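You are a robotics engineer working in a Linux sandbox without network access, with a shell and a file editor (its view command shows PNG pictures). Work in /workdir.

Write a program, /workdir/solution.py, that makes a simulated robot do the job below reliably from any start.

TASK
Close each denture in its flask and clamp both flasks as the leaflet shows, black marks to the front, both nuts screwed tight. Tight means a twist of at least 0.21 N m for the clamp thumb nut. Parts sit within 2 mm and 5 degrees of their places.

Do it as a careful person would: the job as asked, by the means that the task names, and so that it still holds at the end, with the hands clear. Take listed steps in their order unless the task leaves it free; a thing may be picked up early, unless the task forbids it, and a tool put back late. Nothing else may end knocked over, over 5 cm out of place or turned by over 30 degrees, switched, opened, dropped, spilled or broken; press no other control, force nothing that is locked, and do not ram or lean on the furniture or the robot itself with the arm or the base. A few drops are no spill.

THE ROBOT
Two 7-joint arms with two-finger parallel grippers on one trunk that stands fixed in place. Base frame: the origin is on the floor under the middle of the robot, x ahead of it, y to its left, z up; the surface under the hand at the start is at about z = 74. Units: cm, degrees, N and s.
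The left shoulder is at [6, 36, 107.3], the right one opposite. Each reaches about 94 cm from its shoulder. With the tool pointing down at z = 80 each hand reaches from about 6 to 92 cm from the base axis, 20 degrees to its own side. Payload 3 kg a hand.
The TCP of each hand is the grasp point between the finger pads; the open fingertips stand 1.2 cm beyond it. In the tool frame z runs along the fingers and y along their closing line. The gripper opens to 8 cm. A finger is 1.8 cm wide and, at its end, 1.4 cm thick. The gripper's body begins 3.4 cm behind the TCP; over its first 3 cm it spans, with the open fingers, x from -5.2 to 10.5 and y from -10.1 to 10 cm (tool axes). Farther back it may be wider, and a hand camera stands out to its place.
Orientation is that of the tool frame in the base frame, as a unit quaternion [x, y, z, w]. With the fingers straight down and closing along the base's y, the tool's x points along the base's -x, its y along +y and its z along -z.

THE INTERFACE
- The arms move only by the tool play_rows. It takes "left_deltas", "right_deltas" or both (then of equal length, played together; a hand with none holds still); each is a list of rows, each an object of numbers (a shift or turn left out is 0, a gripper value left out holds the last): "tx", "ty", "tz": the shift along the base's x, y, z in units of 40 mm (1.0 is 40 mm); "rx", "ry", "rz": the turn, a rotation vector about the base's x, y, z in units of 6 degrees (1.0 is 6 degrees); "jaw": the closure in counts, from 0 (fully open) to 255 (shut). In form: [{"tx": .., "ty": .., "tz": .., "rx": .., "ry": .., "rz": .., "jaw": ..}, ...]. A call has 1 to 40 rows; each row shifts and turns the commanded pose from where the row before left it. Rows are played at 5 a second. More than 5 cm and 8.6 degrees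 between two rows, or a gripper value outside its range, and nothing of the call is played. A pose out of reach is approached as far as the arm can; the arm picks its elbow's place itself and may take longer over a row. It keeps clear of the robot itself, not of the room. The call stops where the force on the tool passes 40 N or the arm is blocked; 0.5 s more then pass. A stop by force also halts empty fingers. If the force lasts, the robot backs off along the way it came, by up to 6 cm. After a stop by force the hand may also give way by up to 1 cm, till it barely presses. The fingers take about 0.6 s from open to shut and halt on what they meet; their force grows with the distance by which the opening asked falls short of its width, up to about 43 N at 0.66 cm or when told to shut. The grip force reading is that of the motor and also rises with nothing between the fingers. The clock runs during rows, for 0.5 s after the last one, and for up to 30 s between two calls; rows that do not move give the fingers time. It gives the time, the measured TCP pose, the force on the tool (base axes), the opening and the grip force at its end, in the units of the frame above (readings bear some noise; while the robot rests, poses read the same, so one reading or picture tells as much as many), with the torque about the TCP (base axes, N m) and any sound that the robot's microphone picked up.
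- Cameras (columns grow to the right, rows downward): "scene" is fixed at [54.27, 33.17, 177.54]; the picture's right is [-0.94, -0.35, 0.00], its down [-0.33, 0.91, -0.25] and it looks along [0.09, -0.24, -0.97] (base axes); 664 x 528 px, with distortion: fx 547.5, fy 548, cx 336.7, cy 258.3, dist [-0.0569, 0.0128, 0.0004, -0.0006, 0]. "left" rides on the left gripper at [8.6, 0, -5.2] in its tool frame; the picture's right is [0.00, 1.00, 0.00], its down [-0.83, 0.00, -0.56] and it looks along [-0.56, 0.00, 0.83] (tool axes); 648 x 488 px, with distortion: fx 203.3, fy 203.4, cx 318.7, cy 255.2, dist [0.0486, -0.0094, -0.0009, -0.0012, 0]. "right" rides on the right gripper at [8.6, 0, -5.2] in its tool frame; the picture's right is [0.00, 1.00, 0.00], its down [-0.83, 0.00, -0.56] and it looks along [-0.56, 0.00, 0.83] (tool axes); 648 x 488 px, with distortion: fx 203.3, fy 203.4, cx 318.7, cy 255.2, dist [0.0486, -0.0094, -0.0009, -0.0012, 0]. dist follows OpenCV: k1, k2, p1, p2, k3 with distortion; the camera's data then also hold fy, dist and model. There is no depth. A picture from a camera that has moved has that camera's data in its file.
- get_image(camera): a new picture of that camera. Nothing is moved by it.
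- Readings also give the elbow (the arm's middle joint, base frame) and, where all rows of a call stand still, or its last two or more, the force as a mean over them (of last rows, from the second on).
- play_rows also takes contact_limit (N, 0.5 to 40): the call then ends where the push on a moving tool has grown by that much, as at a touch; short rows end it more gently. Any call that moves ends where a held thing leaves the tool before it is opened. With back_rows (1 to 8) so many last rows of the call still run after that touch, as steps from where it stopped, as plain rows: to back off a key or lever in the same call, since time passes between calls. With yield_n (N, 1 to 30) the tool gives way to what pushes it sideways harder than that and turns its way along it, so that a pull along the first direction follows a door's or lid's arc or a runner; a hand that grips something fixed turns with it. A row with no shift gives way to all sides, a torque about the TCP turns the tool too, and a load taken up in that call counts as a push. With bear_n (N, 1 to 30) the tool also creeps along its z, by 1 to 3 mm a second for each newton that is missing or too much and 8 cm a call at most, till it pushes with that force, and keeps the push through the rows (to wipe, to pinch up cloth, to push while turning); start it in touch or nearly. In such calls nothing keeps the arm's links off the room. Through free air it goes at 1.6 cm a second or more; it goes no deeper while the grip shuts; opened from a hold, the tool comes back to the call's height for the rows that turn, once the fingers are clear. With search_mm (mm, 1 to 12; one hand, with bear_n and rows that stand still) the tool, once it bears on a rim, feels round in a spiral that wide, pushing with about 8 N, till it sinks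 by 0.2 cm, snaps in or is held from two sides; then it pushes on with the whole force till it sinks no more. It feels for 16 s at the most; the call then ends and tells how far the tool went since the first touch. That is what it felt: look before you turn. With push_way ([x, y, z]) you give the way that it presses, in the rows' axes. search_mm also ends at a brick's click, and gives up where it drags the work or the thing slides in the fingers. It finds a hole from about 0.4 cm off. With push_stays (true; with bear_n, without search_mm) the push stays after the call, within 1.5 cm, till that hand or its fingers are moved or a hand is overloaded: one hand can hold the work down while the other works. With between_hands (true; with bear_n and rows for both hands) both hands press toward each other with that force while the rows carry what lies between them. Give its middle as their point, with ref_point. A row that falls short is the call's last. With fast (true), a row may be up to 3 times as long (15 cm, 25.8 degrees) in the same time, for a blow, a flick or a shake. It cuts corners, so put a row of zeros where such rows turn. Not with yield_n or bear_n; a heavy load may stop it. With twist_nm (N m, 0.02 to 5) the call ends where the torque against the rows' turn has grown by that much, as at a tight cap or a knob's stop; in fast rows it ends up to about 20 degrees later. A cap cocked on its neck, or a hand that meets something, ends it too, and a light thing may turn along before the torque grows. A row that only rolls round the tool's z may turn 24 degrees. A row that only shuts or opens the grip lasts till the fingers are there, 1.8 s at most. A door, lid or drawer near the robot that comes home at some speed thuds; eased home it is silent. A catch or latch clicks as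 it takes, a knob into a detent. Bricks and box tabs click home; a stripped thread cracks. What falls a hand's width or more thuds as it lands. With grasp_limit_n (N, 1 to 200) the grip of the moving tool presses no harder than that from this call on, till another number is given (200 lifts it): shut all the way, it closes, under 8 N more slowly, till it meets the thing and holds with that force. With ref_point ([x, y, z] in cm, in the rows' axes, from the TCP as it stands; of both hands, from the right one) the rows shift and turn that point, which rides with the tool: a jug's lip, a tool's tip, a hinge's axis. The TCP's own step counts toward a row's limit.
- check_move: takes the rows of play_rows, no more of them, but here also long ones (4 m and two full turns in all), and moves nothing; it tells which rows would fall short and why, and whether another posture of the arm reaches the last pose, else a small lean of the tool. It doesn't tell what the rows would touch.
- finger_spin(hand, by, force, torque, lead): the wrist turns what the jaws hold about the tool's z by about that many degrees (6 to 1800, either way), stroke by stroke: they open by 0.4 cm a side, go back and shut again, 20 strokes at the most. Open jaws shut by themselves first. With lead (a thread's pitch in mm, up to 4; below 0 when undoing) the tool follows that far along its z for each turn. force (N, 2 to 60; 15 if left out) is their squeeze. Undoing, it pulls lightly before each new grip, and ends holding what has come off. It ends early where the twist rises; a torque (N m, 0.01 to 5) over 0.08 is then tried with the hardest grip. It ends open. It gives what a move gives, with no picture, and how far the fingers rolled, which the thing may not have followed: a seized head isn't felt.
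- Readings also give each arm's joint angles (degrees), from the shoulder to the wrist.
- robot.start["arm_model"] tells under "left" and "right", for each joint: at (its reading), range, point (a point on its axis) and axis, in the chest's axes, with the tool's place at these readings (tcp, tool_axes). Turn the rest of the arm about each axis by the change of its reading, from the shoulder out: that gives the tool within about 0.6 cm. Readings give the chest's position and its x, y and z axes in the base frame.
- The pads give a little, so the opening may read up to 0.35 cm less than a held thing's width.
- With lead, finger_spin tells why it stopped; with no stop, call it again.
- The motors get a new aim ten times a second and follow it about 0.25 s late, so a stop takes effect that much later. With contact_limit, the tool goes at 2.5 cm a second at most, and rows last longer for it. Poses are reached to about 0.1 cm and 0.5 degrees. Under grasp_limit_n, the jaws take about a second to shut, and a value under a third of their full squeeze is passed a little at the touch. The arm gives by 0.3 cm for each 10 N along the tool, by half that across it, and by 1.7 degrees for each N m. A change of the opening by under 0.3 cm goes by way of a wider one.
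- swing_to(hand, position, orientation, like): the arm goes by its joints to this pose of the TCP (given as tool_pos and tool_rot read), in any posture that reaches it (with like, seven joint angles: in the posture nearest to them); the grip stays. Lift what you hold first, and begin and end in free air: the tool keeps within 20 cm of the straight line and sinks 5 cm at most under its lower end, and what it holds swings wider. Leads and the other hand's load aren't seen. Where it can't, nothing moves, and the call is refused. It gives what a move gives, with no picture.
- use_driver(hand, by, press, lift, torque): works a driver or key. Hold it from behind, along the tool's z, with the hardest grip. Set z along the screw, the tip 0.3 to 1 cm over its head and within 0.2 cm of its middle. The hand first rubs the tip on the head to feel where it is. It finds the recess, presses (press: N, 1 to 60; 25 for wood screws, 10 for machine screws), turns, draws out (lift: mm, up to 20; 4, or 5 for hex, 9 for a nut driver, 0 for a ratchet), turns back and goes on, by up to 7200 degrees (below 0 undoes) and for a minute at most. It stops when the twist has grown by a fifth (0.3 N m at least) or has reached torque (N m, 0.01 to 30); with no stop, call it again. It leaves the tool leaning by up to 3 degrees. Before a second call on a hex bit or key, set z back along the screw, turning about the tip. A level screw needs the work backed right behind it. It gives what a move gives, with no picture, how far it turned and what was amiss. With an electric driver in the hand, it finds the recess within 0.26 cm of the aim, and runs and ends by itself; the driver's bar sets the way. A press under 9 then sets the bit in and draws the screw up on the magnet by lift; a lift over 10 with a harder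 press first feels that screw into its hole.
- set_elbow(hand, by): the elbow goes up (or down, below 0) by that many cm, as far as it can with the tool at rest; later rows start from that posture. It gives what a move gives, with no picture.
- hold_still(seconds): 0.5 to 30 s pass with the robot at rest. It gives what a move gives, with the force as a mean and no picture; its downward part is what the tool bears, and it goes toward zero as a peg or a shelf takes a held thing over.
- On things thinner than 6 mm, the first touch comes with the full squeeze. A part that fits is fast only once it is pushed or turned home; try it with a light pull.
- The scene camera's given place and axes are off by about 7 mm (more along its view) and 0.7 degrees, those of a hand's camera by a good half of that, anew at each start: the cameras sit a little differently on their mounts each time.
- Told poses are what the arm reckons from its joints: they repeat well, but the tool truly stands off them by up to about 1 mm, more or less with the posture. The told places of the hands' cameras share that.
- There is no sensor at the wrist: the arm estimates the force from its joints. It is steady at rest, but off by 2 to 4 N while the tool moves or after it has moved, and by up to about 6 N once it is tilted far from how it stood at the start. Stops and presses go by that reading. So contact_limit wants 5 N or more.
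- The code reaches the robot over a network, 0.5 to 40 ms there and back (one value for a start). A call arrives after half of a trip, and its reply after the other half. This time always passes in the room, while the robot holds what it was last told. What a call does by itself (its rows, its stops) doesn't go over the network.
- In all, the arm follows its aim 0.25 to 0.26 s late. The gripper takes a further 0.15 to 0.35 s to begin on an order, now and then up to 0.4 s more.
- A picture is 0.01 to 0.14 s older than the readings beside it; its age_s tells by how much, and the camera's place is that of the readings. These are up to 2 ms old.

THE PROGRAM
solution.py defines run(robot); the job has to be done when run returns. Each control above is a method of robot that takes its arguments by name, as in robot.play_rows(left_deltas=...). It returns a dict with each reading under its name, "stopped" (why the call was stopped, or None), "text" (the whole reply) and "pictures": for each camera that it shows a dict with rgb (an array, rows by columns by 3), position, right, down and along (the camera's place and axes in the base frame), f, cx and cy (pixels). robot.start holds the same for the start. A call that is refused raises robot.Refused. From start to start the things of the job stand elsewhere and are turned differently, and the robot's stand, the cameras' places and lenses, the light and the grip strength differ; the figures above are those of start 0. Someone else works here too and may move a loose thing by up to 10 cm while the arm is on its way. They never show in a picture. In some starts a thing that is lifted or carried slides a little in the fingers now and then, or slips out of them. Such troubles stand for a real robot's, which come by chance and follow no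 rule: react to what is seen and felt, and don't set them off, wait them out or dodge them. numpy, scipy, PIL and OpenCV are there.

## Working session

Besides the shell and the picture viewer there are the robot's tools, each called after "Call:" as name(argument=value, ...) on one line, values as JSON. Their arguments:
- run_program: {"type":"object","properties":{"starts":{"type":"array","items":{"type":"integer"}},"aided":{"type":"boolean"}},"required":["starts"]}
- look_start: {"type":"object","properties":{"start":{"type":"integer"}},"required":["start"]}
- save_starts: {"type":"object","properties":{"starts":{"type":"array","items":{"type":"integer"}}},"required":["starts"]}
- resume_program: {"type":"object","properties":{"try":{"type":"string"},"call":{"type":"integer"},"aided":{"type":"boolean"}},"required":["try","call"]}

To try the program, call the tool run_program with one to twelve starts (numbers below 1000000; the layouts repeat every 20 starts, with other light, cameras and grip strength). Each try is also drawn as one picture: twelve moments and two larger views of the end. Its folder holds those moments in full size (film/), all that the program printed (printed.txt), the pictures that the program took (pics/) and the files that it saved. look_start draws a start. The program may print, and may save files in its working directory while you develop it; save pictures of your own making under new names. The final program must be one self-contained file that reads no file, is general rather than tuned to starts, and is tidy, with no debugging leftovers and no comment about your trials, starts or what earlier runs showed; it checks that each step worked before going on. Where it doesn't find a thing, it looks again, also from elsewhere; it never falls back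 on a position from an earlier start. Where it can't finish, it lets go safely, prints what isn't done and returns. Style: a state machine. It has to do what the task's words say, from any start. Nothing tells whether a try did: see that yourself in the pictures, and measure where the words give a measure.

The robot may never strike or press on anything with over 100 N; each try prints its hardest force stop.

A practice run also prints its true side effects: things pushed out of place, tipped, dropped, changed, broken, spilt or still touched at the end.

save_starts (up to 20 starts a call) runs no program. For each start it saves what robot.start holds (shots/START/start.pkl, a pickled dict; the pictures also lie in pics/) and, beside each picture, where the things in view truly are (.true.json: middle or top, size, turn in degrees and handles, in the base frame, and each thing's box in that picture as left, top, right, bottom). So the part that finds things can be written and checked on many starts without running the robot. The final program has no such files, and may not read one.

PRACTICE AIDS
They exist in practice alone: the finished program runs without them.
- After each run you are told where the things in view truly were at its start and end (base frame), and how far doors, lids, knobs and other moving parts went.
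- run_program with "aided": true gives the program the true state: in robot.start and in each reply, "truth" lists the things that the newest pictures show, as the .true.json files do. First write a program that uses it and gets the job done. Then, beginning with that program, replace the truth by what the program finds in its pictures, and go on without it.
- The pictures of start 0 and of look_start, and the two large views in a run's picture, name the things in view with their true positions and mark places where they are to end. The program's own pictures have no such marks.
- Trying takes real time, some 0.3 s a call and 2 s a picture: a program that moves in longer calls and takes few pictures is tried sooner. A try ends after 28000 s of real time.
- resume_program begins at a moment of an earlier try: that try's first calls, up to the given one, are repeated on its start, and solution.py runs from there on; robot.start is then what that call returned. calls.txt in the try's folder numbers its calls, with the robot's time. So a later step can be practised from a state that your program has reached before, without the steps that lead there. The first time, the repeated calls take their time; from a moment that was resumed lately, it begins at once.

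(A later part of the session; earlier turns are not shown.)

```bash
cd /workdir && cat src/c_scene.py
```

```text
# ------------------------------------------------------------------------------------------- scene

PAINT = {"blue": "blue", "yellow": "yellow", "brass": "", "silver": "", "pink": "red", "red": "red", "black": "dark"}
SURE = 0.5          # share of a thing's edges that must show for it to count as seen
SEAT_GAP = 0.07     # the parts stand this much higher than their sizes add up to
NEARBY = (10, 6, 4, 3, 2, 2)    # search widths in pixels for a thing that was seen from farther off


def tone(thing, points, views, scene):
    """The typical colour at some points of a thing, glare aside; None if they show nowhere."""
    points = carry(thing.pose, points)
    seen = [view.sample(view.project(points))[view.sees(points, scene)] for view in best_views(thing, views)]
    return np.percentile(np.vstack(seen), 35, axis=0) if sum(map(len, seen)) else None


def metal_tone(part, views, scene):
    return tone(part, corners((-3.9, -1.4, part.shape.height), (3.9, 1.4, part.shape.height)), views, scene)


def right_colour(part, views, scene):
    shape = part.shape
    if part.kind.mark_z:
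        colour = metal_tone(part, views, scene)
    elif shape is DENTURE:
        colour = tone(part, corners((-0.4, 0.8, 0.3), (0.4, 1.5, 0.3)), views, scene)
    else:
        colour = tone(part, inset(shape.outline, 0.25, shape.widest_z or shape.height - 0.3)[:, :3], views, scene)
    if colour is None:
        return False
    if part.kind.mark_z:
        return (colour[2] < 0.7 * colour[0]) == (part.colour == "brass") and likeness(colour, "blue") < 0.5
    if shape is DENTURE and (colour[1] > 0.52 * colour[0]) != (part.colour == "pink"):
        return False
    return colour.max() < 1.15 if shape is NUT else likeness(colour, PAINT[part.colour]) > 0.5


def right_build(part, views, scene):
    """Whether what lies at a flask part's pose is a bottom, a ring or a cover like it, and the same way up."""
    def shows(shape, line, yaw=0):
        probe = Thing("", shape, pose=part.pose @ level(0, 0, part.shape.height - shape.height, yaw))
        return support(probe, views, scene).get(line, 0) > 0.4
    hollow = shows(RING, "inner") or shows(BOTTOM, "inner")
    if part.toppled:
        holes = tone(part, [(x, 0, part.shape.height) for x in (-PIN_X, PIN_X)], views, scene)
        on_pins = tilt(part.pose) > 5 and holes is not None and holes[0] < 0.6 * metal_tone(part, views, scene)[0]
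        return on_pins and hollow == (part.kind is RING)
    if shows(BOTTOM, "cavity") or shows(BOTTOM, "cavity", 180):
        return part.shape is BOTTOM
    return part.shape is (RING if hollow else COVER)


def front_evidence(thing, views, scene):
    """Above 0 if the pictures put the thing's front on its -y side, below 0 if on the other."""
    line = {BOTTOM: "cavity", BASE: "arrow"}.get(thing.shape)
    if line:
        ahead, reverse = (support(Thing("", thing.shape, pose=thing.pose @ level(0, 0, 0, yaw)), views, scene)
                          for yaw in (0, 180))
        return 10 * (ahead.get(line, 0) - reverse.get(line, 0))
    total = 0.0
    for view, side in itertools.product(views, (-1, 1)):
        wall = carry(thing.pose, [[[x, side * thing.shape.half[1], thing.shape.mark_z + z]
                                   for x in (-0.5, 0, 0.5, -2.3, -1.9, -1.5, 1.5, 1.9, 2.3)]
                                  for z in (-0.25, 0, 0.25)])
        pixels = view.project(wall)
        along, up = unit(pixels[1, 2] - pixels[1, 0]), pixels[2, 1] - pixels[0, 1]
        height = abs(along[0] * up[1] - along[1] * up[0])
        if height > 0.8 and side * within(thing.pose, view.pose[:3, 3])[1] > 4 and view.sees(wall[1], scene).all():
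            middle, *beside = view.sample(pixels)[..., 0].reshape(3, 3, 3).mean(axis=2).T
            darkness = (0.87 - np.min(middle / np.mean(beside, axis=0))) / 0.2
            total -= side * min(height - 0.5, 2) * np.clip(darkness, -0.7 * min(np.mean(beside), 1), 1.5)
    return total


def squared(hold, shape):
    """A part's pose in the tool frame, once the fingers have centred and squared it."""
    middle = carry(hold, UP * shape.height / 2) * [1, 0, 1]
    y, z = np.array([0, np.sign(hold[1, 1]) if shape.symmetry else 1, 0]), unit(hold[:3, 2] * [1, 0, 1])
    return pose(middle - z * shape.height / 2, np.c_[np.cross(y, z), y, z])


class Scene:
    """Where the board, the clamp base and the parts are, as far as the pictures have shown."""

    def __init__(self):
        self.board = Thing("parts board", BOARD)
        self.base = Thing("clamp base", BASE, "blue")
        self.parts = [Thing(f"{colour} {name}", shape, colour) for colour, name, shape in (
            ("brass", "flask bottom", BOTTOM), ("pink", "denture", DENTURE), ("brass", "flask ring", RING),
            ("brass", "flask cover", COVER), ("silver", "flask bottom", BOTTOM), ("red", "denture", DENTURE),
            ("silver", "flask ring", RING), ("silver", "flask cover", COVER), ("blue", "press bar", BAR),
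            ("yellow", "spring", SPRING), ("yellow", "spring", SPRING), ("black", "nut", NUT), ("black", "nut", NUT))]
        self.aside = np.zeros(3)    # how far the base has been pushed from its place

    @property
    def home(self):
        return shifted(self.base.pose, -self.aside)

    def clamp(self):
        return [self.base] + [part for part in self.parts if part.placed]

    def known(self, but=None):
        return [thing for thing in (self.base, *self.parts) if thing.pose is not None and thing is not but]

    def todo(self):
        return [part for part in self.parts if not part.placed]

    def loose(self):
        return [part for part in self.todo() if part.pose is not None]

    def pegs(self):
        return [Thing("peg", PEG, pose=self.board.pose @ pose(place)) for place in PEG_PLACES]

    def seat_height(self, part):
        """The height of a part's foot over the base's when all is clamped."""
        below = [other.kind for other in self.parts[:self.parts.index(part)]]
        stack = sum(shape.height for shape in below if shape.mark_z or shape is BAR)
        return BASE.height + SEAT_GAP + stack + {DENTURE: -DENTURE.sinks, NUT: SPRING.height}.get(part.kind, 0)

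    def seats(self, part):
        """The poses at which a part may be put into the clamp."""
        base, z = self.home, POST_TOP - THREAD_START if part.kind is NUT else self.seat_height(part)
        if part.kind.symmetry:
            return [base @ level(0, 0, z, yaw) for yaw in ((0, 180) if part.kind is BAR else (0,))]
        used = [within(base, twin.middle)[0] for twin in self.clamp() if twin.kind is part.kind and twin is not part]
        return [base @ pose((x, 0, z)) for x in (-POST_X, POST_X) if all(abs(x - other) > 2 for other in used)]

    def seated(self, part):
        """Whether a part's pose is that of a seat. Only the first part has nothing to centre it, so it must be nearer."""
        points = part.shape.outline[:, :3] if part.shape.symmetry else np.zeros((1, 3))
        for seat in () if part.toppled else self.seats(part):
            errors = carry(part.pose, points) - carry(seat, points) - self.aside
            if errors[:, 2].max() < 0.32 and np.hypot(*errors.T[:2]).max() < (0.25 if part is self.parts[0] else 0.6):
                return errors[:, 2].min() > -1.5 and tilt(part.pose) < 9
        return False

    def move_base(self, where):
        """Give the base a new pose, and take along what is on it."""
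        for part in self.parts:
            if part.placed:
                part.pose = where @ inverse(self.base.pose) @ part.pose
        self.base.pose = where

    def inside_board(self, points):
        """How far points lie inside the board's edge."""
        return np.min(BOARD.half - np.abs(within(self.board.pose, points)[..., :2]), axis=-1)

    def ground(self, points, margin=0.0):
        return np.where(self.inside_board(points) > -margin, BOARD_Z, TABLE_Z)

    def taken(self, part):
        """Whether a part's foot would be inside or under another thing."""
        foot = carry(part.pose, 0.5 * UP)
        return any(np.all(within(thing.pose, foot) * [[1, 1, 1], [-1, -1, 1]] < (*thing.shape.half, thing.shape.height))
                   for thing in self.known(part) if not (thing.placed and thing.shape is DENTURE))

    def burdens(self, part):
        """The loose parts that lie on a part."""
        found = set()
        for other in set(self.loose()) - {part}:
            points = within(part.pose, carry(other.pose, other.shape.balls[:, :3]))
            if np.any(np.all(np.abs(points[:, :2]) < part.shape.half - 0.35, axis=1) & (points[:, 2] > part.shape.height)):
                found.add(other)
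        return found

    def rests(self, shape, guess):
        """The ways a part can lie at about a pose: flat, on its pins, or leaning on the board's edge; with their slack."""
        flat = level(*guess[:2, 3], self.ground(guess[:3, 3], 0.5), heading(guess[:3, 0]))
        if shape is not shape.upright and shape.upright.mark_z:
            roll = np.degrees(PIN_HEIGHT / shape.half[1])
            return [(flat @ pose(PIN_HEIGHT * UP, (side * roll, 0, 0)), LEANING) for side in (-1, 1)]
        depth = self.inside_board(flat[:3, 3])
        depths = self.inside_board(carry(flat, shape.outline[:, :3]))
        ways = [(flat, FLAT)]
        if depth < 0.5 and depths.max() > -0.2 and depths.min() < -1.5:
            inward = unit(np.array([self.inside_board(flat[:3, 3] + 0.01 * axis) - depth for axis in np.eye(3)]))
            slope = (BOARD_Z - TABLE_Z) / -depths.min()
            lean = pose(turn=np.cross(inward, UP) * np.degrees(np.arcsin(slope)))
            ways.append((pose((*flat[:2, 3], BOARD_Z + slope * depth), (lean @ flat)[:3, :3]), LEANING))
        return ways

    def refine(self, part, views, widths=NEARBY):
        """Fit a loose part, at rest on the ground unless the pictures say otherwise; gives how sure that is."""
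        scene, start = self.known(part), part.pose
        fit({part: LOOSE}, views, scene, widths)
        tries = [(support(part, views, scene)["all"] - 0.1, part.pose)]
        for part.pose, slack in self.rests(part.shape, part.pose) + self.rests(part.shape, start):
            fit({part: slack}, views, scene, widths)
            tries.append((support(part, views, scene)["all"], part.pose))
        score, part.pose = max(tries, key=lambda item: item[0])
        return score if score > SURE else 0.0

    def recognise(self, part, views):
        """Whether what lies at a part's pose is no other known thing, and has the part's colour and build."""
        scene = self.known(part)
        if self.taken(part) or not right_colour(part, views, scene):
            return False
        return not part.kind.mark_z or right_build(part, views, scene)

    def orient(self, thing, views):
        """Turn a thing's frame so that its front is where the pictures so far put it."""
        if thing.shape.mark_z or thing is self.base:
            thing.front += front_evidence(thing, views, self.known(thing))
            if thing.front < 0:
                thing.pose, thing.front = thing.pose @ level(0, 0, 0, 180), -thing.front

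    def search(self, part, shape, overhead, heights, leans=((0, 0, 0),)):
        """The best match for a part of some shape with its foot at about one of some heights: (score, shape, pose)."""
        views, tried, best = overhead.views, [], (0.0, shape.upright, None)
        guesses = [guess for z in heights for guess in overhead.candidates(shape, PAINT[part.colour], z)]
        for _, guess in sorted(guesses, key=lambda item: -item[0]):
            part.shape, part.pose = shape, guess
            if self.taken(part) or any(np.linalg.norm(guess[:3, 3] - other) < 1.5 for other in tried):
                continue
            tried.append(guess[:3, 3])
            for lean in leans:
                part.pose, part.front = guess @ pose(turn=lean), 0.0
                if shape is BOTTOM or len(leans) > 1:
                    fit({part: LOOSE}, views, self.known(part))
                    self.orient(part, views)
                score = self.refine(part, views, NEARBY[1:])
                if score > best[0] and self.recognise(part, views):
                    best = score, shape, part.pose
            if best[0] > SURE + 0.15 or len(tried) == 8:
                break
        return best

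    def find(self, part, overhead, astray=False):
        """Search for a part on the ground or, if it is astray, on other things; its pose is None if it isn't there."""
        if astray:
            top = max(thing.pose[2, 3] + thing.shape.height for thing in self.clamp())
            leans = ((0, 0, 0), (16, 0, 0), (-16, 0, 0), (0, 14, 0), (0, -14, 0))
            matches = [self.search(part, part.kind, overhead, (BOARD_Z + 0.8, BOARD_Z + 2, top, top + 0.8), leans)]
        else:
            shapes = [shape for shape in (part.kind, TOPPLED.get(part.kind)) if shape]
            matches = [self.search(part, shape, overhead, (BOARD_Z, TABLE_Z)) for shape in shapes]
        _, part.shape, part.pose = max(matches, key=lambda match: match[0])
        part.front = 0.0
        if part.pose is not None:
            self.orient(part, overhead.views)
        return part.pose is not None

    def spot_base(self, views):
        """Search for the base all over, without fitting it."""
        for _, guess in Overhead(views).candidates(BASE, "blue", BOARD_Z, 1):
            self.move_base(aligned(guess, guess if self.base.pose is None else self.base.pose))
        return self.base.pose is not None

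    def find_clamp(self, views):
        """Find the base; the first time also the board, and with the base how the cameras sit on their mounts."""
        if self.board.pose is not None:
            return self.measure_base(views) or self.spot_base(views) and self.measure_base(views)
        if not self.spot_base(views):
            return False
        cameras = {view.camera: MOUNT for view in views}
        for camera in cameras:
            camera.pose = pose()
        fit({self.base: FLAT, **cameras}, views, widths=(12, 10, 8, 6, 4, 3, 2, 2), count=20)
        if support(self.base, views)["all"] > SURE:
            self.orient(self.base, views)
            for _, guess in Overhead(views).candidates(BOARD, "", TABLE_Z, 1):
                self.board.pose = aligned(guess, self.base.pose)
                fit({self.board: FLAT}, views, [self.base], count=20)
                self.board.pose = level(*self.board.pose[:2, 3], TABLE_Z, heading(self.board.pose[:3, 0]))
        return self.board.pose is not None

    def find_parts(self, views):
        """Confirm the loose parts and the one placed last, or search for them anew; gives those that are missing."""
        self.clamp()[-1].placed = False
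        overhead = Overhead(views)
        before = {part: (part.shape, part.pose) for part in sorted(self.todo(), key=lambda part: -part.kind.half[0])}
        for part in before:
            part.pose = None
        for part, (_, part.pose) in before.items():
            if part.pose is not None and not (self.refine(part, views, NEARBY[1:]) and self.recognise(part, views)):
                part.pose = None
        lost = [part for part in before if part.pose is None and not self.find(part, overhead)]
        for part in sorted(lost, key=lambda part: before[part][1] is not None):
            part.shape, part.pose = before[part]
            if part.pose is None or not self.burdens(part):
                self.find(part, overhead, astray=True)
        return [part for part in lost if part.pose is None]

    def measure_hold(self, part, tool, hold, view):
        """A held part's pose in the tool frame; the fingers may have squared it, and it may have slid down in them."""
        others, down = self.known(part), tool[:3, :3] @ unit(-tool[2, :3] * [1, 0, 1])
        square, unsquared = tool @ squared(hold, part.shape), tool @ hold
        guesses = [(square, HELD, 0), (unsquared, HELD, 0.02)]
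        guesses += [(tool @ pose(turn=(0, pitch, 0)) @ inverse(tool) @ square, HELD, 0.05) for pitch in (-7, 7)]
        guesses += [(shifted(square, slide * down + x * tool[:3, 0]), SLID, 0.08 + abs(x) / 5)
                    for slide in (0, 0.35, 0.7, 1.05) for x in (-0.5, 0, 0.5)]
        tries = [(0.4, square)]
        for part.pose, slack, doubt in guesses:
            fit({part: slack}, [view], others, NEARBY)
            tries.append((support(part, [view], others)["all"] - doubt, part.pose))
        part.pose = max(tries, key=lambda item: item[0])[1]
        return inverse(tool) @ part.pose

    def measure_base(self, views, height=BASE.height):
        """Fit the base anew, true to the pictures at some height over its foot; gives whether it is there."""
        probe, others = Thing("", BASE, pose=self.base.pose), self.known(self.base)
        fit({probe: STANDING}, views, others, NEARBY)
        there = support(probe, views, others)["all"] > SURE
        if there:
            self.move_base(level(*carry(probe.pose, height * UP)[:2], BOARD_Z, heading(probe.pose[:3, 0])))
        return there

    def measure_nut(self, nut, view):
        """Centre a nut on its post and fit its height."""
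        x, _, z = within(self.base.pose, nut.pose[:3, 3])
        nut.pose = self.base.pose @ pose((np.sign(x) * POST_X, 0, z))
        fit({nut: THREADED}, [view], self.known(nut))
```

```bash
cd /workdir && cat src/d_plan.py
```

```text
# ---------------------------------------------------------------------------------------- planning

DOWN = pose(turn=(0, 180, 0))
UPPER_ARM, FOREARM, WRIST_REACH = 32.7, 39.3, 71.75
WRIST_BACK, WRIST_ASIDE = 20.0, 8.8
HAND_BOXES = [((-2.4, -10.3, -6.0), (2.4, 10.3, -3.4)), ((-3.0, -10.3, -16.0), (3.0, 10.3, -6.0)),  # body
              ((-5.3, -1.8, -8.5), (-3.0, 1.8, -4.3)),                                              # plug
              ((6.8, -1.3, -7.1), (10.6, 1.3, -3.4)), ((3.0, -0.4, -10.0), (8.6, 0.4, -7.4))]       # camera, stalk
CLUTTER_Z = 77.6    # the tray and the shirts beyond the board's ends
CARRY_Z = 81.0      # a held part passes over the others
CLEAR_Z = 96.0      # the fingertips pass over the posts
STALK_ROLL = 7.0    # takes the camera's stalk past a post


def attitude(yaw=0.0, pitch=0.0, roll=0.0):
    """A tool pose at the origin; pitch lowers the camera, roll lifts a finger."""
    return pose(turn=Rotation.from_euler("ZXY", [yaw, roll, -pitch], degrees=True).as_matrix()) @ DOWN


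# Tool poses about the fingertip edge that pulls along +x, with opening and lean: both fingers shut, or the far one.
HOOKS = [(attitude(0, -lean) @ pose((0.9, 0, -1.2)), 0.0, lean) for lean in (0, 15, 25, 32, 38, 44, 50)]
HOOKS += [(attitude(90 * side, 0, lean * side) @ pose((0, -4 * side, -1.2)), 8.0, lean)
          for lean in (0, 4, 8, 12) for side in (1, -1)]
# The same for one finger that pushes the base's end, with the hand leaning back from the post.
PUSH_OPENING = 4.0
PUSHERS = [attitude(0, 11) @ pose((0.9, side * (PUSH_OPENING / 2 + 0.7), -1.2)) for side in (1, -1)]


def tip_drop(pitch):
    """How far the lowest edge of a fingertip lies under the TCP."""
    return 1.2 * np.cos(np.radians(pitch)) + 0.9 * abs(np.sin(np.radians(pitch)))


def hand_boxes(opening):
    inner = opening / 2
    finger = np.array([((-0.9, inner, -1.0), (0.9, inner + 1.4, 1.2)), ((-1.1, inner + 0.2, -3.4), (1.1, inner + 2.7, -1.0))])
    return np.concatenate([finger, finger * [1, -1, 1], HAND_BOXES])


def box_distances(points, boxes):
    """Distance of each point from the nearest of some boxes."""
    outside = np.abs(points[:, None] - boxes.mean(axis=1)) - np.abs(boxes[:, 1] - boxes[:, 0]) / 2
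    return np.sqrt(np.sum(np.maximum(outside, 0) ** 2, axis=2).min(axis=1))


class Obstacles:
    """Things as they stand now, as a cloud of balls."""

    def __init__(self, things):
        self.things = list(things)
        self.points = np.vstack([carry(thing.pose, thing.shape.balls[:, :3]) for thing in self.things])
        self.radii = np.concatenate([thing.shape.balls[:, 3] for thing in self.things])
        self.owners = np.repeat(np.arange(len(self.things)), [len(thing.shape.balls) for thing in self.things])

    def nearer(self, distances, margin):
        return {self.things[i] for i in np.unique(self.owners[distances - self.radii < margin])}

    def near_part(self, shape, where, margin):
        return self.nearer(box_distances(within(where, self.points), np.array(shape.boxes)), margin)


class ArmModel:
    """Reach and bulk of one arm."""

    def __init__(self, hand, start):
        self.side = SIDE[hand]
        self.shoulder = np.add(start["chest position"], start["arm_model"][hand]["point"][0])

    def wrist(self, tools):
        """The wrist joint's place, and the way from it to the tool's axis."""
        axis, span = tools[..., :3, 2], tools[..., :3, 3] - self.shoulder
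        aside = unit(span - np.sum(span * axis, axis=-1, keepdims=True) * axis)
        return tools[..., :3, 3] - WRIST_BACK * axis - WRIST_ASIDE * aside, aside

    def twist(self, tools):
        """The last joint's angle from the middle of its range."""
        x, y, _ = np.einsum("...i,...ij->j...", self.wrist(tools)[1], tools[..., :3, :3])
        return wrapped(heading((-x, -y)) + 45 * self.side)

    def stretch(self, tools):
        return np.linalg.norm(self.wrist(tools)[0] - self.shoulder, axis=-1)

    def reaches(self, tools, spare=0.0):
        return (self.stretch(tools) < WRIST_REACH - spare) & (np.abs(self.twist(tools)) < 156 - 10 * spare)

    def strain(self, tools):
        """A cost for coming near the ends of reach and twist."""
        stretch, twist = self.stretch(tools), np.abs(self.twist(tools))
        return np.maximum(stretch - 69, 0) + 6 * np.maximum(stretch - 71.2, 0) + np.maximum(twist - 135, 0) / 5 + twist / 200

    def reachable(self, tool):
        """A pose, drawn toward the shoulder if the arm is too short for it."""
        return shifted(tool, max(self.stretch(tool) - WRIST_REACH, 0) * 1.2 * unit((self.shoulder - tool[:3, 3]) * [1, 1, 0]))

    def route(self, start, goal, step=3.5, turn=7.0):
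        """Poses from one to another, turning the way round that the last joint allows."""
        ends = []
        for tool in (start, goal):
            lean = unit(np.cross(-UP, tool[:3, 2])) * (180 - tilt(tool))
            yaw = heading(-(pose(turn=-lean) @ tool)[:3, 0])
            middle = heading(tool[:3, 3] - self.shoulder) - 45 * self.side + self.twist(tool)
            ends.append(np.r_[tool[:3, 3], lean, wrapped(yaw, middle)])
        change = ends[1] - ends[0]
        count = int(max(np.linalg.norm(change[:3]) / step, np.linalg.norm(change[3:]) / turn)) + 1
        return [pose(state[:3], state[3:6]) @ attitude(state[6]) for state in np.linspace(*ends, count + 1)]

    def limbs(self, tool):
        """Wrist and forearm as rods (end, end, radius), with the elbow up."""
        wrist, aside = self.wrist(tool)
        length = min(np.linalg.norm(wrist - self.shoulder), WRIST_REACH)
        way = unit(wrist - self.shoulder)
        ahead = (length ** 2 + UPPER_ARM ** 2 - FOREARM ** 2) / (2 * length)
        elbow = self.shoulder + ahead * way + np.sqrt(max(UPPER_ARM ** 2 - ahead ** 2, 0)) * unit(UP - way[2] * way)
        back, inner = unit(elbow - wrist), self.side * np.cross(tool[:3, 2], aside)
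        return [(carry(tool, (0, 0, -14.5)), carry(tool, (0, 0, -23)), 4.5), (carry(tool, (0, 0, -20)), wrist, 5.0),
                (wrist, wrist + 8.5 * inner, 5.5), (wrist + 8.5 * inner, wrist + 20 * back + 4 * inner, 5.0),
                (wrist + 18 * back, elbow, 6.0)]

    def hits(self, tool, opening, obstacles, margin):
        """The things that hand or arm would come too near."""
        points = obstacles.points
        distances = box_distances(within(tool, points), hand_boxes(opening))
        for a, b, radius in self.limbs(tool):
            share = np.clip((points - a) @ (b - a) / np.sum((b - a) ** 2), 0, 1)
            distances = np.minimum(distances, np.linalg.norm(points - a - share[:, None] * (b - a), axis=1) - radius)
        return obstacles.nearer(distances, margin)


@dataclass
class Plan:
    """A way to move a thing: a grasp, or a stroke of a fingertip that ends at a second tool pose."""
    cost: float
    part: Thing
    arm: ArmModel
    tool: np.ndarray
    opening: float
    end: np.ndarray = None
    blockers: set = frozenset()
    trail: list = ()          # the poses through which a stroke takes the thing
    direct: bool = False      # the same grasp can take the part to its seat

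    def among(self, plans):
        return any(plan.arm is self.arm and np.abs(plan.tool - self.tool).max() < 0.12 for plan in plans)


def grips_on(shape):
    """Tool poses in a part's frame, each with its cost and opening."""
    width = 2 * shape.half[1]
    if shape.symmetry:
        turns, rolls = (0, 180), (0, 4, -4) + ((9, -9) if shape.height > 1.5 else ())
        shifts = [shape.grip_x] + [side * x for x in (1.6, 2.8, 4.4) if x < shape.half[0] - 1.5 for side in (1, -1)]
        asides = (0, (7.2 - width) / 2, (width - 7.2) / 2)
    else:
        turns, rolls, shifts, asides = range(0, 360, 10), (0,), (0, -0.45, -0.9), (0,)
    for turn, pitch, roll in itertools.product(turns, (0, 12, -12, -22, -30, -38, -45), rolls):
        rise = shape.half[1] * np.tan(np.radians(abs(roll)))
        height = min(shape.tip_z, max(shape.height - 0.9 - 2 * rise, 0.1)) + tip_drop(pitch) + rise * (1 + 2.2 / shape.half[1])
        for shift, aside in itertools.product(shifts, asides):
            if not shape.symmetry and shift < -0.5 and pitch > -35:
                continue
            sunk = 0 if shape.symmetry else min(-shift / 2, shape.tip_z - 0.15)
            grip = level(0, 0, height - sunk, turn) @ pose((-shift, aside, 0)) @ attitude(0, pitch, roll)
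            cost = abs(pitch) / 5 + 2 * abs(roll) / shape.height + 6 * abs(shift - shifts[0]) / shape.half[0] + 6 * bool(aside)
            yield cost, grip, 8.0 if aside else min(width + 1.6, 8.0)
            if not aside:
                yield cost + 2, grip, width + 0.7
            if not aside and not roll and not pitch and shape is shape.upright:
                for bite in (0.55, 0.12):
                    yield cost + 6 / bite, shifted(grip, (shape.height - bite + 1.2 - height) * UP), width + 1.2


class Planner:
    """Finds grasps, pulls, parking places, placing poses and ways that the arms can take without collision."""

    def __init__(self, scene, arms):
        self.scene, self.arms = scene, arms
        self.grips = {shape: [np.array(column) for column in zip(*grips_on(shape))]
                      for shape in {part.shape for part in scene.parts}.union(TOPPLED.values())}
        self.refused = []
        self.lane = []      # poses between which the base is to slide

    def obstacles(self, part):
        return Obstacles(self.scene.known(part) + self.scene.pegs())

    def clamp_at(self, shift):
        return [Thing(thing.name, thing.shape, pose=shifted(thing.pose, shift)) for thing in self.scene.clamp()]

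    def obstacles_at_turn(self, part):
        """All things but a part, once the base is in its place and the parts before that one are on it."""
        scene = self.scene
        earlier = scene.parts[:scene.parts.index(part)]
        clamp = self.clamp_at(-scene.aside)
        clamp += [Thing(thing.name, thing.kind, pose=scene.seats(thing)[0])
                  for thing in earlier if thing.kind.symmetry and not thing.placed]
        return Obstacles(clamp + [thing for thing in scene.loose() if thing not in (*earlier, part)] + scene.pegs())

    def clears_ground(self, tool, opening):
        boxes = hand_boxes(opening)
        own = (boxes[:, :1] + corners((0, 0, 0), (1, 1, 1)) * np.diff(boxes, axis=1)).reshape(-1, 3)
        points = carry(tool, own)
        beyond = np.abs(within(self.scene.board.pose, points)[:, 0]) > BOARD.half[0] + 3
        ground = np.where(beyond, CLUTTER_Z, self.scene.ground(points, 0.3))
        return np.all(points[:, 2] > ground + np.where(own[:, 2] > -2, 0.03, 0.4))

    def way(self, arm, goal):
        """Poses over the hand and over a goal, at the lowest level at which hand and load can cross."""
        obstacles = None if self.scene.board.pose is None else self.obstacles(arm.held)
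        for z in np.arange(CARRY_Z if obstacles else CLEAR_Z, CLEAR_Z + 5, 1.5):
            ends = [arm.reachable(raised(tool, max(z, tool[2, 3]))) for tool in (arm.tool, goal)]
            if not obstacles or not any(arm.hits(tool, arm.opening, obstacles, 1.0)
                                        or arm.held and obstacles.near_part(arm.held.shape, tool @ arm.hold, 1.0)
                                        for tool in arm.route(*ends, step=1.5, turn=5)):
                break
        return ends

    def entry(self, part, seat, tool):
        """For a tool pose at a seat, the poses on the way in: in front of the clamp, then over the seat."""
        height = within(self.scene.base.pose, seat[:3, 3])[2]
        over = shifted(tool, UP * (POST_TOP + 0.7 - height if part.shape in (BAR, SPRING, NUT) else 1.9))
        return shifted(over, -(2 * part.shape.half[1] + 1.5) * self.scene.base.pose[:3, 1]), over

    def placing(self, arm, part, hold, obstacles, spare=0.0):
        """The best way to bring a part, held in some way, to a seat: (cost, seat, pose at which it is let go)."""
        shape = part.shape
        if shape is NUT and tilt(DOWN @ hold) > 5:
            return None
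        rolls = (0, 4, STALK_ROLL) if shape.mark_z or shape is DENTURE else (0,)
        turns = (0,) if shape.symmetry else range(0, 360, 30)
        leans = [pose((0, 0, shape.half[1] * np.sin(np.radians(roll))), (roll, 0, turn)) for roll in rolls for turn in turns]
        seats, goals = map(np.array, zip(*[(seat, seat @ lean) for seat in self.scene.seats(part) for lean in leans]))
        tools = goals @ inverse(hold)
        costs = np.resize(rolls, len(tools)) + arm.strain(tools) + arm.stretch(tools) / 20
        stack = {thing for thing in obstacles.things
                 if thing.shape.mark_z and np.linalg.norm((thing.pose - self.scene.home)[:2, 3]) < 1}
        for i in sorted(np.flatnonzero(arm.reaches(tools, spare)), key=costs.__getitem__):
            front, over = self.entry(part, seats[i], tools[i])
            if not any(arm.hits(tool, 2 * shape.half[1] + 1.2, obstacles, 0.05 + spare / 2) - stack
                       for tool in (tools[i], *np.linspace(over, front, 6))):
                return costs[i], seats[i], goals[i]
        return None

    def grasp(self, part, where, obstacles, movable=(), direct=None, spare=0.0):
        """The best grasp on a part at a pose; direct asks for (True) or prefers (False) one that can also place it."""
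        oddities, grips, openings = self.grips[part.shape]
        tools, options = where @ grips, []
        for arm in self.arms:
            costs = oddities + arm.strain(tools) + 20 * (direct is False) * (oddities > 2)
            usable = arm.reaches(tools, spare) & ((oddities <= 2) | (not direct))
            options += [(Plan(costs[i], part, arm, tools[i], openings[i]), oddities[i]) for i in np.flatnonzero(usable)]
        best, later = None, None if direct is None else self.obstacles_at_turn(part)
        for plan, oddity in sorted(options, key=lambda option: option[0].cost):
            if best and plan.cost >= best.cost:
                break
            if plan.among(self.refused) or not self.clears_ground(plan.tool, plan.opening):
                continue
            plan.blockers = plan.arm.hits(plan.tool, plan.opening, obstacles, 0.3 + spare)
            if not plan.blockers <= set(movable):
                continue
            plan.cost += 100 * len(plan.blockers)
            if direct is not None and oddity <= 2 and not part.toppled:
                placing = self.placing(plan.arm, part, inverse(plan.tool) @ where, later, 0.2)
                plan.cost += placing[0] if placing else 20
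                plan.direct = bool(placing)
            if (plan.direct or not direct) and (best is None or plan.cost < best.cost):
                best = plan
        return best

    def pull(self, part, obstacles, movable):
        """The best way to hook a fingertip behind a part and draw it to where it can be grasped."""
        options = []
        for (catch, gap, way), length in itertools.product(self.catches(part), (3, 5, 8)):
            trail = self.trail(part, catch, direction(way), length)
            swept = set().union(*(obstacles.near_part(part.shape, where, 0.1) for where in trail[::-2]))
            if not swept <= set(movable):
                continue
            hook = part.pose @ level(*catch, way - heading(part.pose[:3, 0]))
            draw = (length + 0.3) * direction(way) + (carry(trail[-1], catch)[2] - hook[2, 3]) * UP
            for arm, (turned, opening, lean) in itertools.product(self.arms, HOOKS):
                tool = hook @ pose((-gap - 0.5 * np.tan(np.radians(lean)), 0, 0)) @ turned
                if arm.reaches(tool) and arm.reaches(shifted(tool, draw)):
                    cost = 40 + length + lean / 5 + arm.strain(tool)
                    options.append(Plan(cost, part, arm, tool, opening, shifted(tool, draw), swept, trail))
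        best, outcomes = None, {}
        for plan in sorted(options, key=lambda option: option.cost + 100 * len(option.blockers)):
            if best and plan.cost + 100 * len(plan.blockers) >= best.cost:
                break
            tools = (plan.tool, plan.end, (plan.tool + plan.end) / 2)
            if plan.among(self.refused) or not all(self.clears_ground(tool, plan.opening) for tool in tools):
                continue
            plan.blockers = plan.blockers.union(*(plan.arm.hits(tool, plan.opening, obstacles, 0.3) for tool in tools))
            if not plan.blockers <= set(movable):
                continue
            if id(plan.trail) not in outcomes:
                outcomes[id(plan.trail)] = self.grasp(part, plan.trail[-1], obstacles, movable, spare=0.5)
            outcome = outcomes[id(plan.trail)]
            if outcome:
                plan.cost += outcome.cost + 100 * len(plan.blockers - outcome.blockers)
                if best is None or plan.cost < best.cost:
                    best = plan
        return best

    @staticmethod
    def catches(part):
        """Points of a part to pull at, its pins and its far wall, each with the finger's gap and a heading."""
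        shape = part.shape
        for x, way in itertools.product((-PIN_X, PIN_X), range(105, 256, 15)) if shape.mark_z else ():
            yield np.array([x, 0, shape.height + 0.12]), PIN_R + 0.3, way
        for end, side in itertools.product((-1, 1), (-1, 1)) if shape.symmetry == 180 else ():
            if side * part.pose[0, 1] > 0.3:
                yield np.array([end * (shape.half[0] - 2), side * shape.half[1], 0.3]), 0.4, heading(-side * part.pose[:3, 1])

    def trail(self, part, catch, way, length):
        """The poses through which a part swings when a point near its end is drawn along a way."""
        point, yaw, poses = carry(part.pose, catch), heading(part.pose[:3, 0]), []
        for _ in range(length):
            pivot = point - 1.65 * catch[0] * direction(yaw)
            point = point + way
            yaw = heading(np.sign(catch[0]) * (point - pivot))
            poses.append(self.scene.rests(part.shape, level(*point, yaw) @ pose(-catch))[-1][0])
        return poses

    def free_spots(self, arm, waiting, margin):
        """Poses on the board at which the held part can be set down: near ones with room round them first."""
        shape, board, now = arm.held.shape, self.scene.board.pose, self.obstacles(arm.held)
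        limit = BOARD.half - (max(shape.half[0] - 1, 2.2), 2.2)
        spots = carry(board, grid(-limit, limit + 0.1, BOARD.height, 1.6).reshape(-1, 3))
        room = np.linalg.norm(spots[:, None, :2] - now.points[:, :2], axis=2).min(axis=1) - shape.half[1]
        spots, room = spots[room > margin], room[room > margin]
        costs = np.linalg.norm(spots - arm.tool[:3, 3], axis=1) / 5 - np.minimum(room, 5)
        costs += sum(2 * np.maximum(16 - np.linalg.norm(other.middle - spots, axis=1), 0) for other in waiting)
        places = np.tile([level(0, 0, 0, yaw) for yaw in range(0, 360, 30)], (len(spots), 1, 1))
        places[:, :3, 3] = np.repeat(spots, 12, axis=0)
        tools = places @ inverse(arm.hold)
        costs = np.repeat(costs, 12) + arm.strain(tools) + np.abs(arm.twist(tools) - arm.twist(arm.tool)) / 60
        for i in sorted(np.flatnonzero(arm.reaches(tools, 0.5)), key=costs.__getitem__):
            if not (self.in_lane(shape, places[i], self.lane, 4) or now.near_part(shape, places[i], margin)
                    or arm.hits(tools[i], 2 * shape.half[1] + 1.2, now, 0.5)) and self.clears_ground(shifted(tools[i], UP), 8.0):
                yield places[i]

    def parking(self, arm, waiting):
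        """Where to set the held part down: away from waiting parts and, if possible, ready to go to its seat."""
        part, later, fallbacks, tried = arm.held, self.obstacles_at_turn(arm.held), [], set()
        for where in itertools.chain(self.free_spots(arm, waiting, 1.2), self.free_spots(arm, waiting, 0.6)):
            key = (where if part.shape.symmetry else where[:, 3]).tobytes()
            if key not in tried:
                tried.add(key)
                if self.grasp(part, where, later, direct=True, spare=0.5):
                    return where
                if len(fallbacks) < 30:
                    plan = self.grasp(part, where, later, self.scene.loose(), spare=0.3)
                    fallbacks.append((plan.cost if plan else np.inf, where))
        return min(fallbacks, key=lambda fallback: fallback[0], default=(0, None))[1]

    @staticmethod
    def in_lane(shape, where, lane, run_up):
        """Whether a part lies where the base slides between some poses, or within a run-up of that."""
        if not lane:
            return False
        along, across, _ = within(lane[0], carry(where, shape.outline[:, :3])).T
        stops = [within(lane[0], stop[:3, 3])[0] for stop in lane]
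        beyond = np.maximum(min(stops) - along, along - max(stops)) - BASE.half[0]
        return np.any((beyond < run_up) & (np.abs(across) < BASE.half[1] + 0.2 * run_up))

    def slides(self, lengths):
        """Plans to push the base along itself by one of some lengths, the best first."""
        base, plans = self.scene.base, []
        clamp, around = Obstacles(self.scene.clamp()), Obstacles(self.scene.loose() + self.scene.pegs())
        for length, arm, pusher in itertools.product(lengths, self.arms, PUSHERS):
            ahead = base.pose @ level(0, 0, 0, 180 * (length < 0))
            tool, touch, end = (ahead @ pose((x - BASE.half[0], 0, 1)) @ pusher for x in (-0.5, 0, abs(length) + 0.9))
            if arm.reaches(tool) and arm.reaches(end) and not arm.hits(shifted(touch, UP), PUSH_OPENING, clamp, 0.2):
                lane = [base.pose, base.pose @ pose((length, 0, 0))]
                blockers = {thing for thing in around.things if self.in_lane(thing.shape, thing.pose, lane, 1.5)}
                blockers |= arm.hits(tool, PUSH_OPENING, around, 0.3)
                cost = 15 + abs(length) + arm.strain(end) + 8 * len(blockers)
                plans.append(Plan(cost, base, arm, tool, PUSH_OPENING, end, blockers, lane))
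        return sorted((plan for plan in plans if not plan.among(self.refused)), key=lambda plan: plan.cost)

    def stranded(self, parts):
        """Those of some parts that can't be grasped where they lie once the clamp is being filled."""
        return [part for part in parts if not self.grasp(part, part.pose, self.obstacles_at_turn(part), self.scene.loose())]

    def taking(self, part, obstacles, movable, direct=None):
        return self.grasp(part, part.pose, obstacles, movable, direct) or self.pull(part, obstacles, movable)

    def first_move(self, part, movable, direct=None):
        """The plan to begin with to get at a part: its own, or that for a part in its way."""
        movable, obstacles = movable - {part}, self.obstacles(part)
        if burdens := self.scene.burdens(part) & movable:
            return self.first_move(min(burdens, key=self.scene.parts.index), movable)
        while (plan := self.taking(part, obstacles, movable, direct)) and plan.blockers:
            blocker = min(plan.blockers, key=self.scene.parts.index)
            if first := self.first_move(blocker, movable):
                return first
            movable = movable - {blocker}
        return plan

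    def first_slide(self, slides):
        """The plan to begin with to slide the base in one of some ways: the push, or that for a part in its lane."""
        scene, loose = self.scene, self.scene.loose()
        for slide in slides:
            moves = [self.first_move(part, set(loose)) for part in loose if part in slide.blockers]
            if slide.blockers <= set(loose) and all(moves):
                self.lane = [scene.base.pose, scene.home, slide.trail[-1]]
                return moves[0] if moves else slide
        return None

    def first_fetch(self, part):
        """The plan to begin with to get at a stranded part, with the base slid aside if that is easier."""
        scene, loose = self.scene, set(self.scene.loose()) - {part}
        along, others = scene.base.pose[:3, 0], [*loose, *scene.pegs()]
        unhindered, here = (self.taking(part, Obstacles(others + clamp), loose) for clamp in ([], scene.clamp()))
        least, worthwhile = here.cost if here else np.inf, []
        for slide in self.slides(np.arange(-21, 22, 3) - scene.aside @ along) if unhindered else ():
            if part in slide.blockers or slide.cost + unhindered.cost >= least:
                continue
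            shift = (slide.trail[-1] - scene.base.pose)[:3, 3]
            plan = self.taking(part, Obstacles(others + self.clamp_at(shift - 0.8 * along) + self.clamp_at(shift + 0.8 * along)), loose)
            if plan and slide.cost + plan.cost < least:
                least, worthwhile = slide.cost + plan.cost, [slide] + worthwhile
        return self.first_slide(worthwhile) or self.first_move(part, loose)
```

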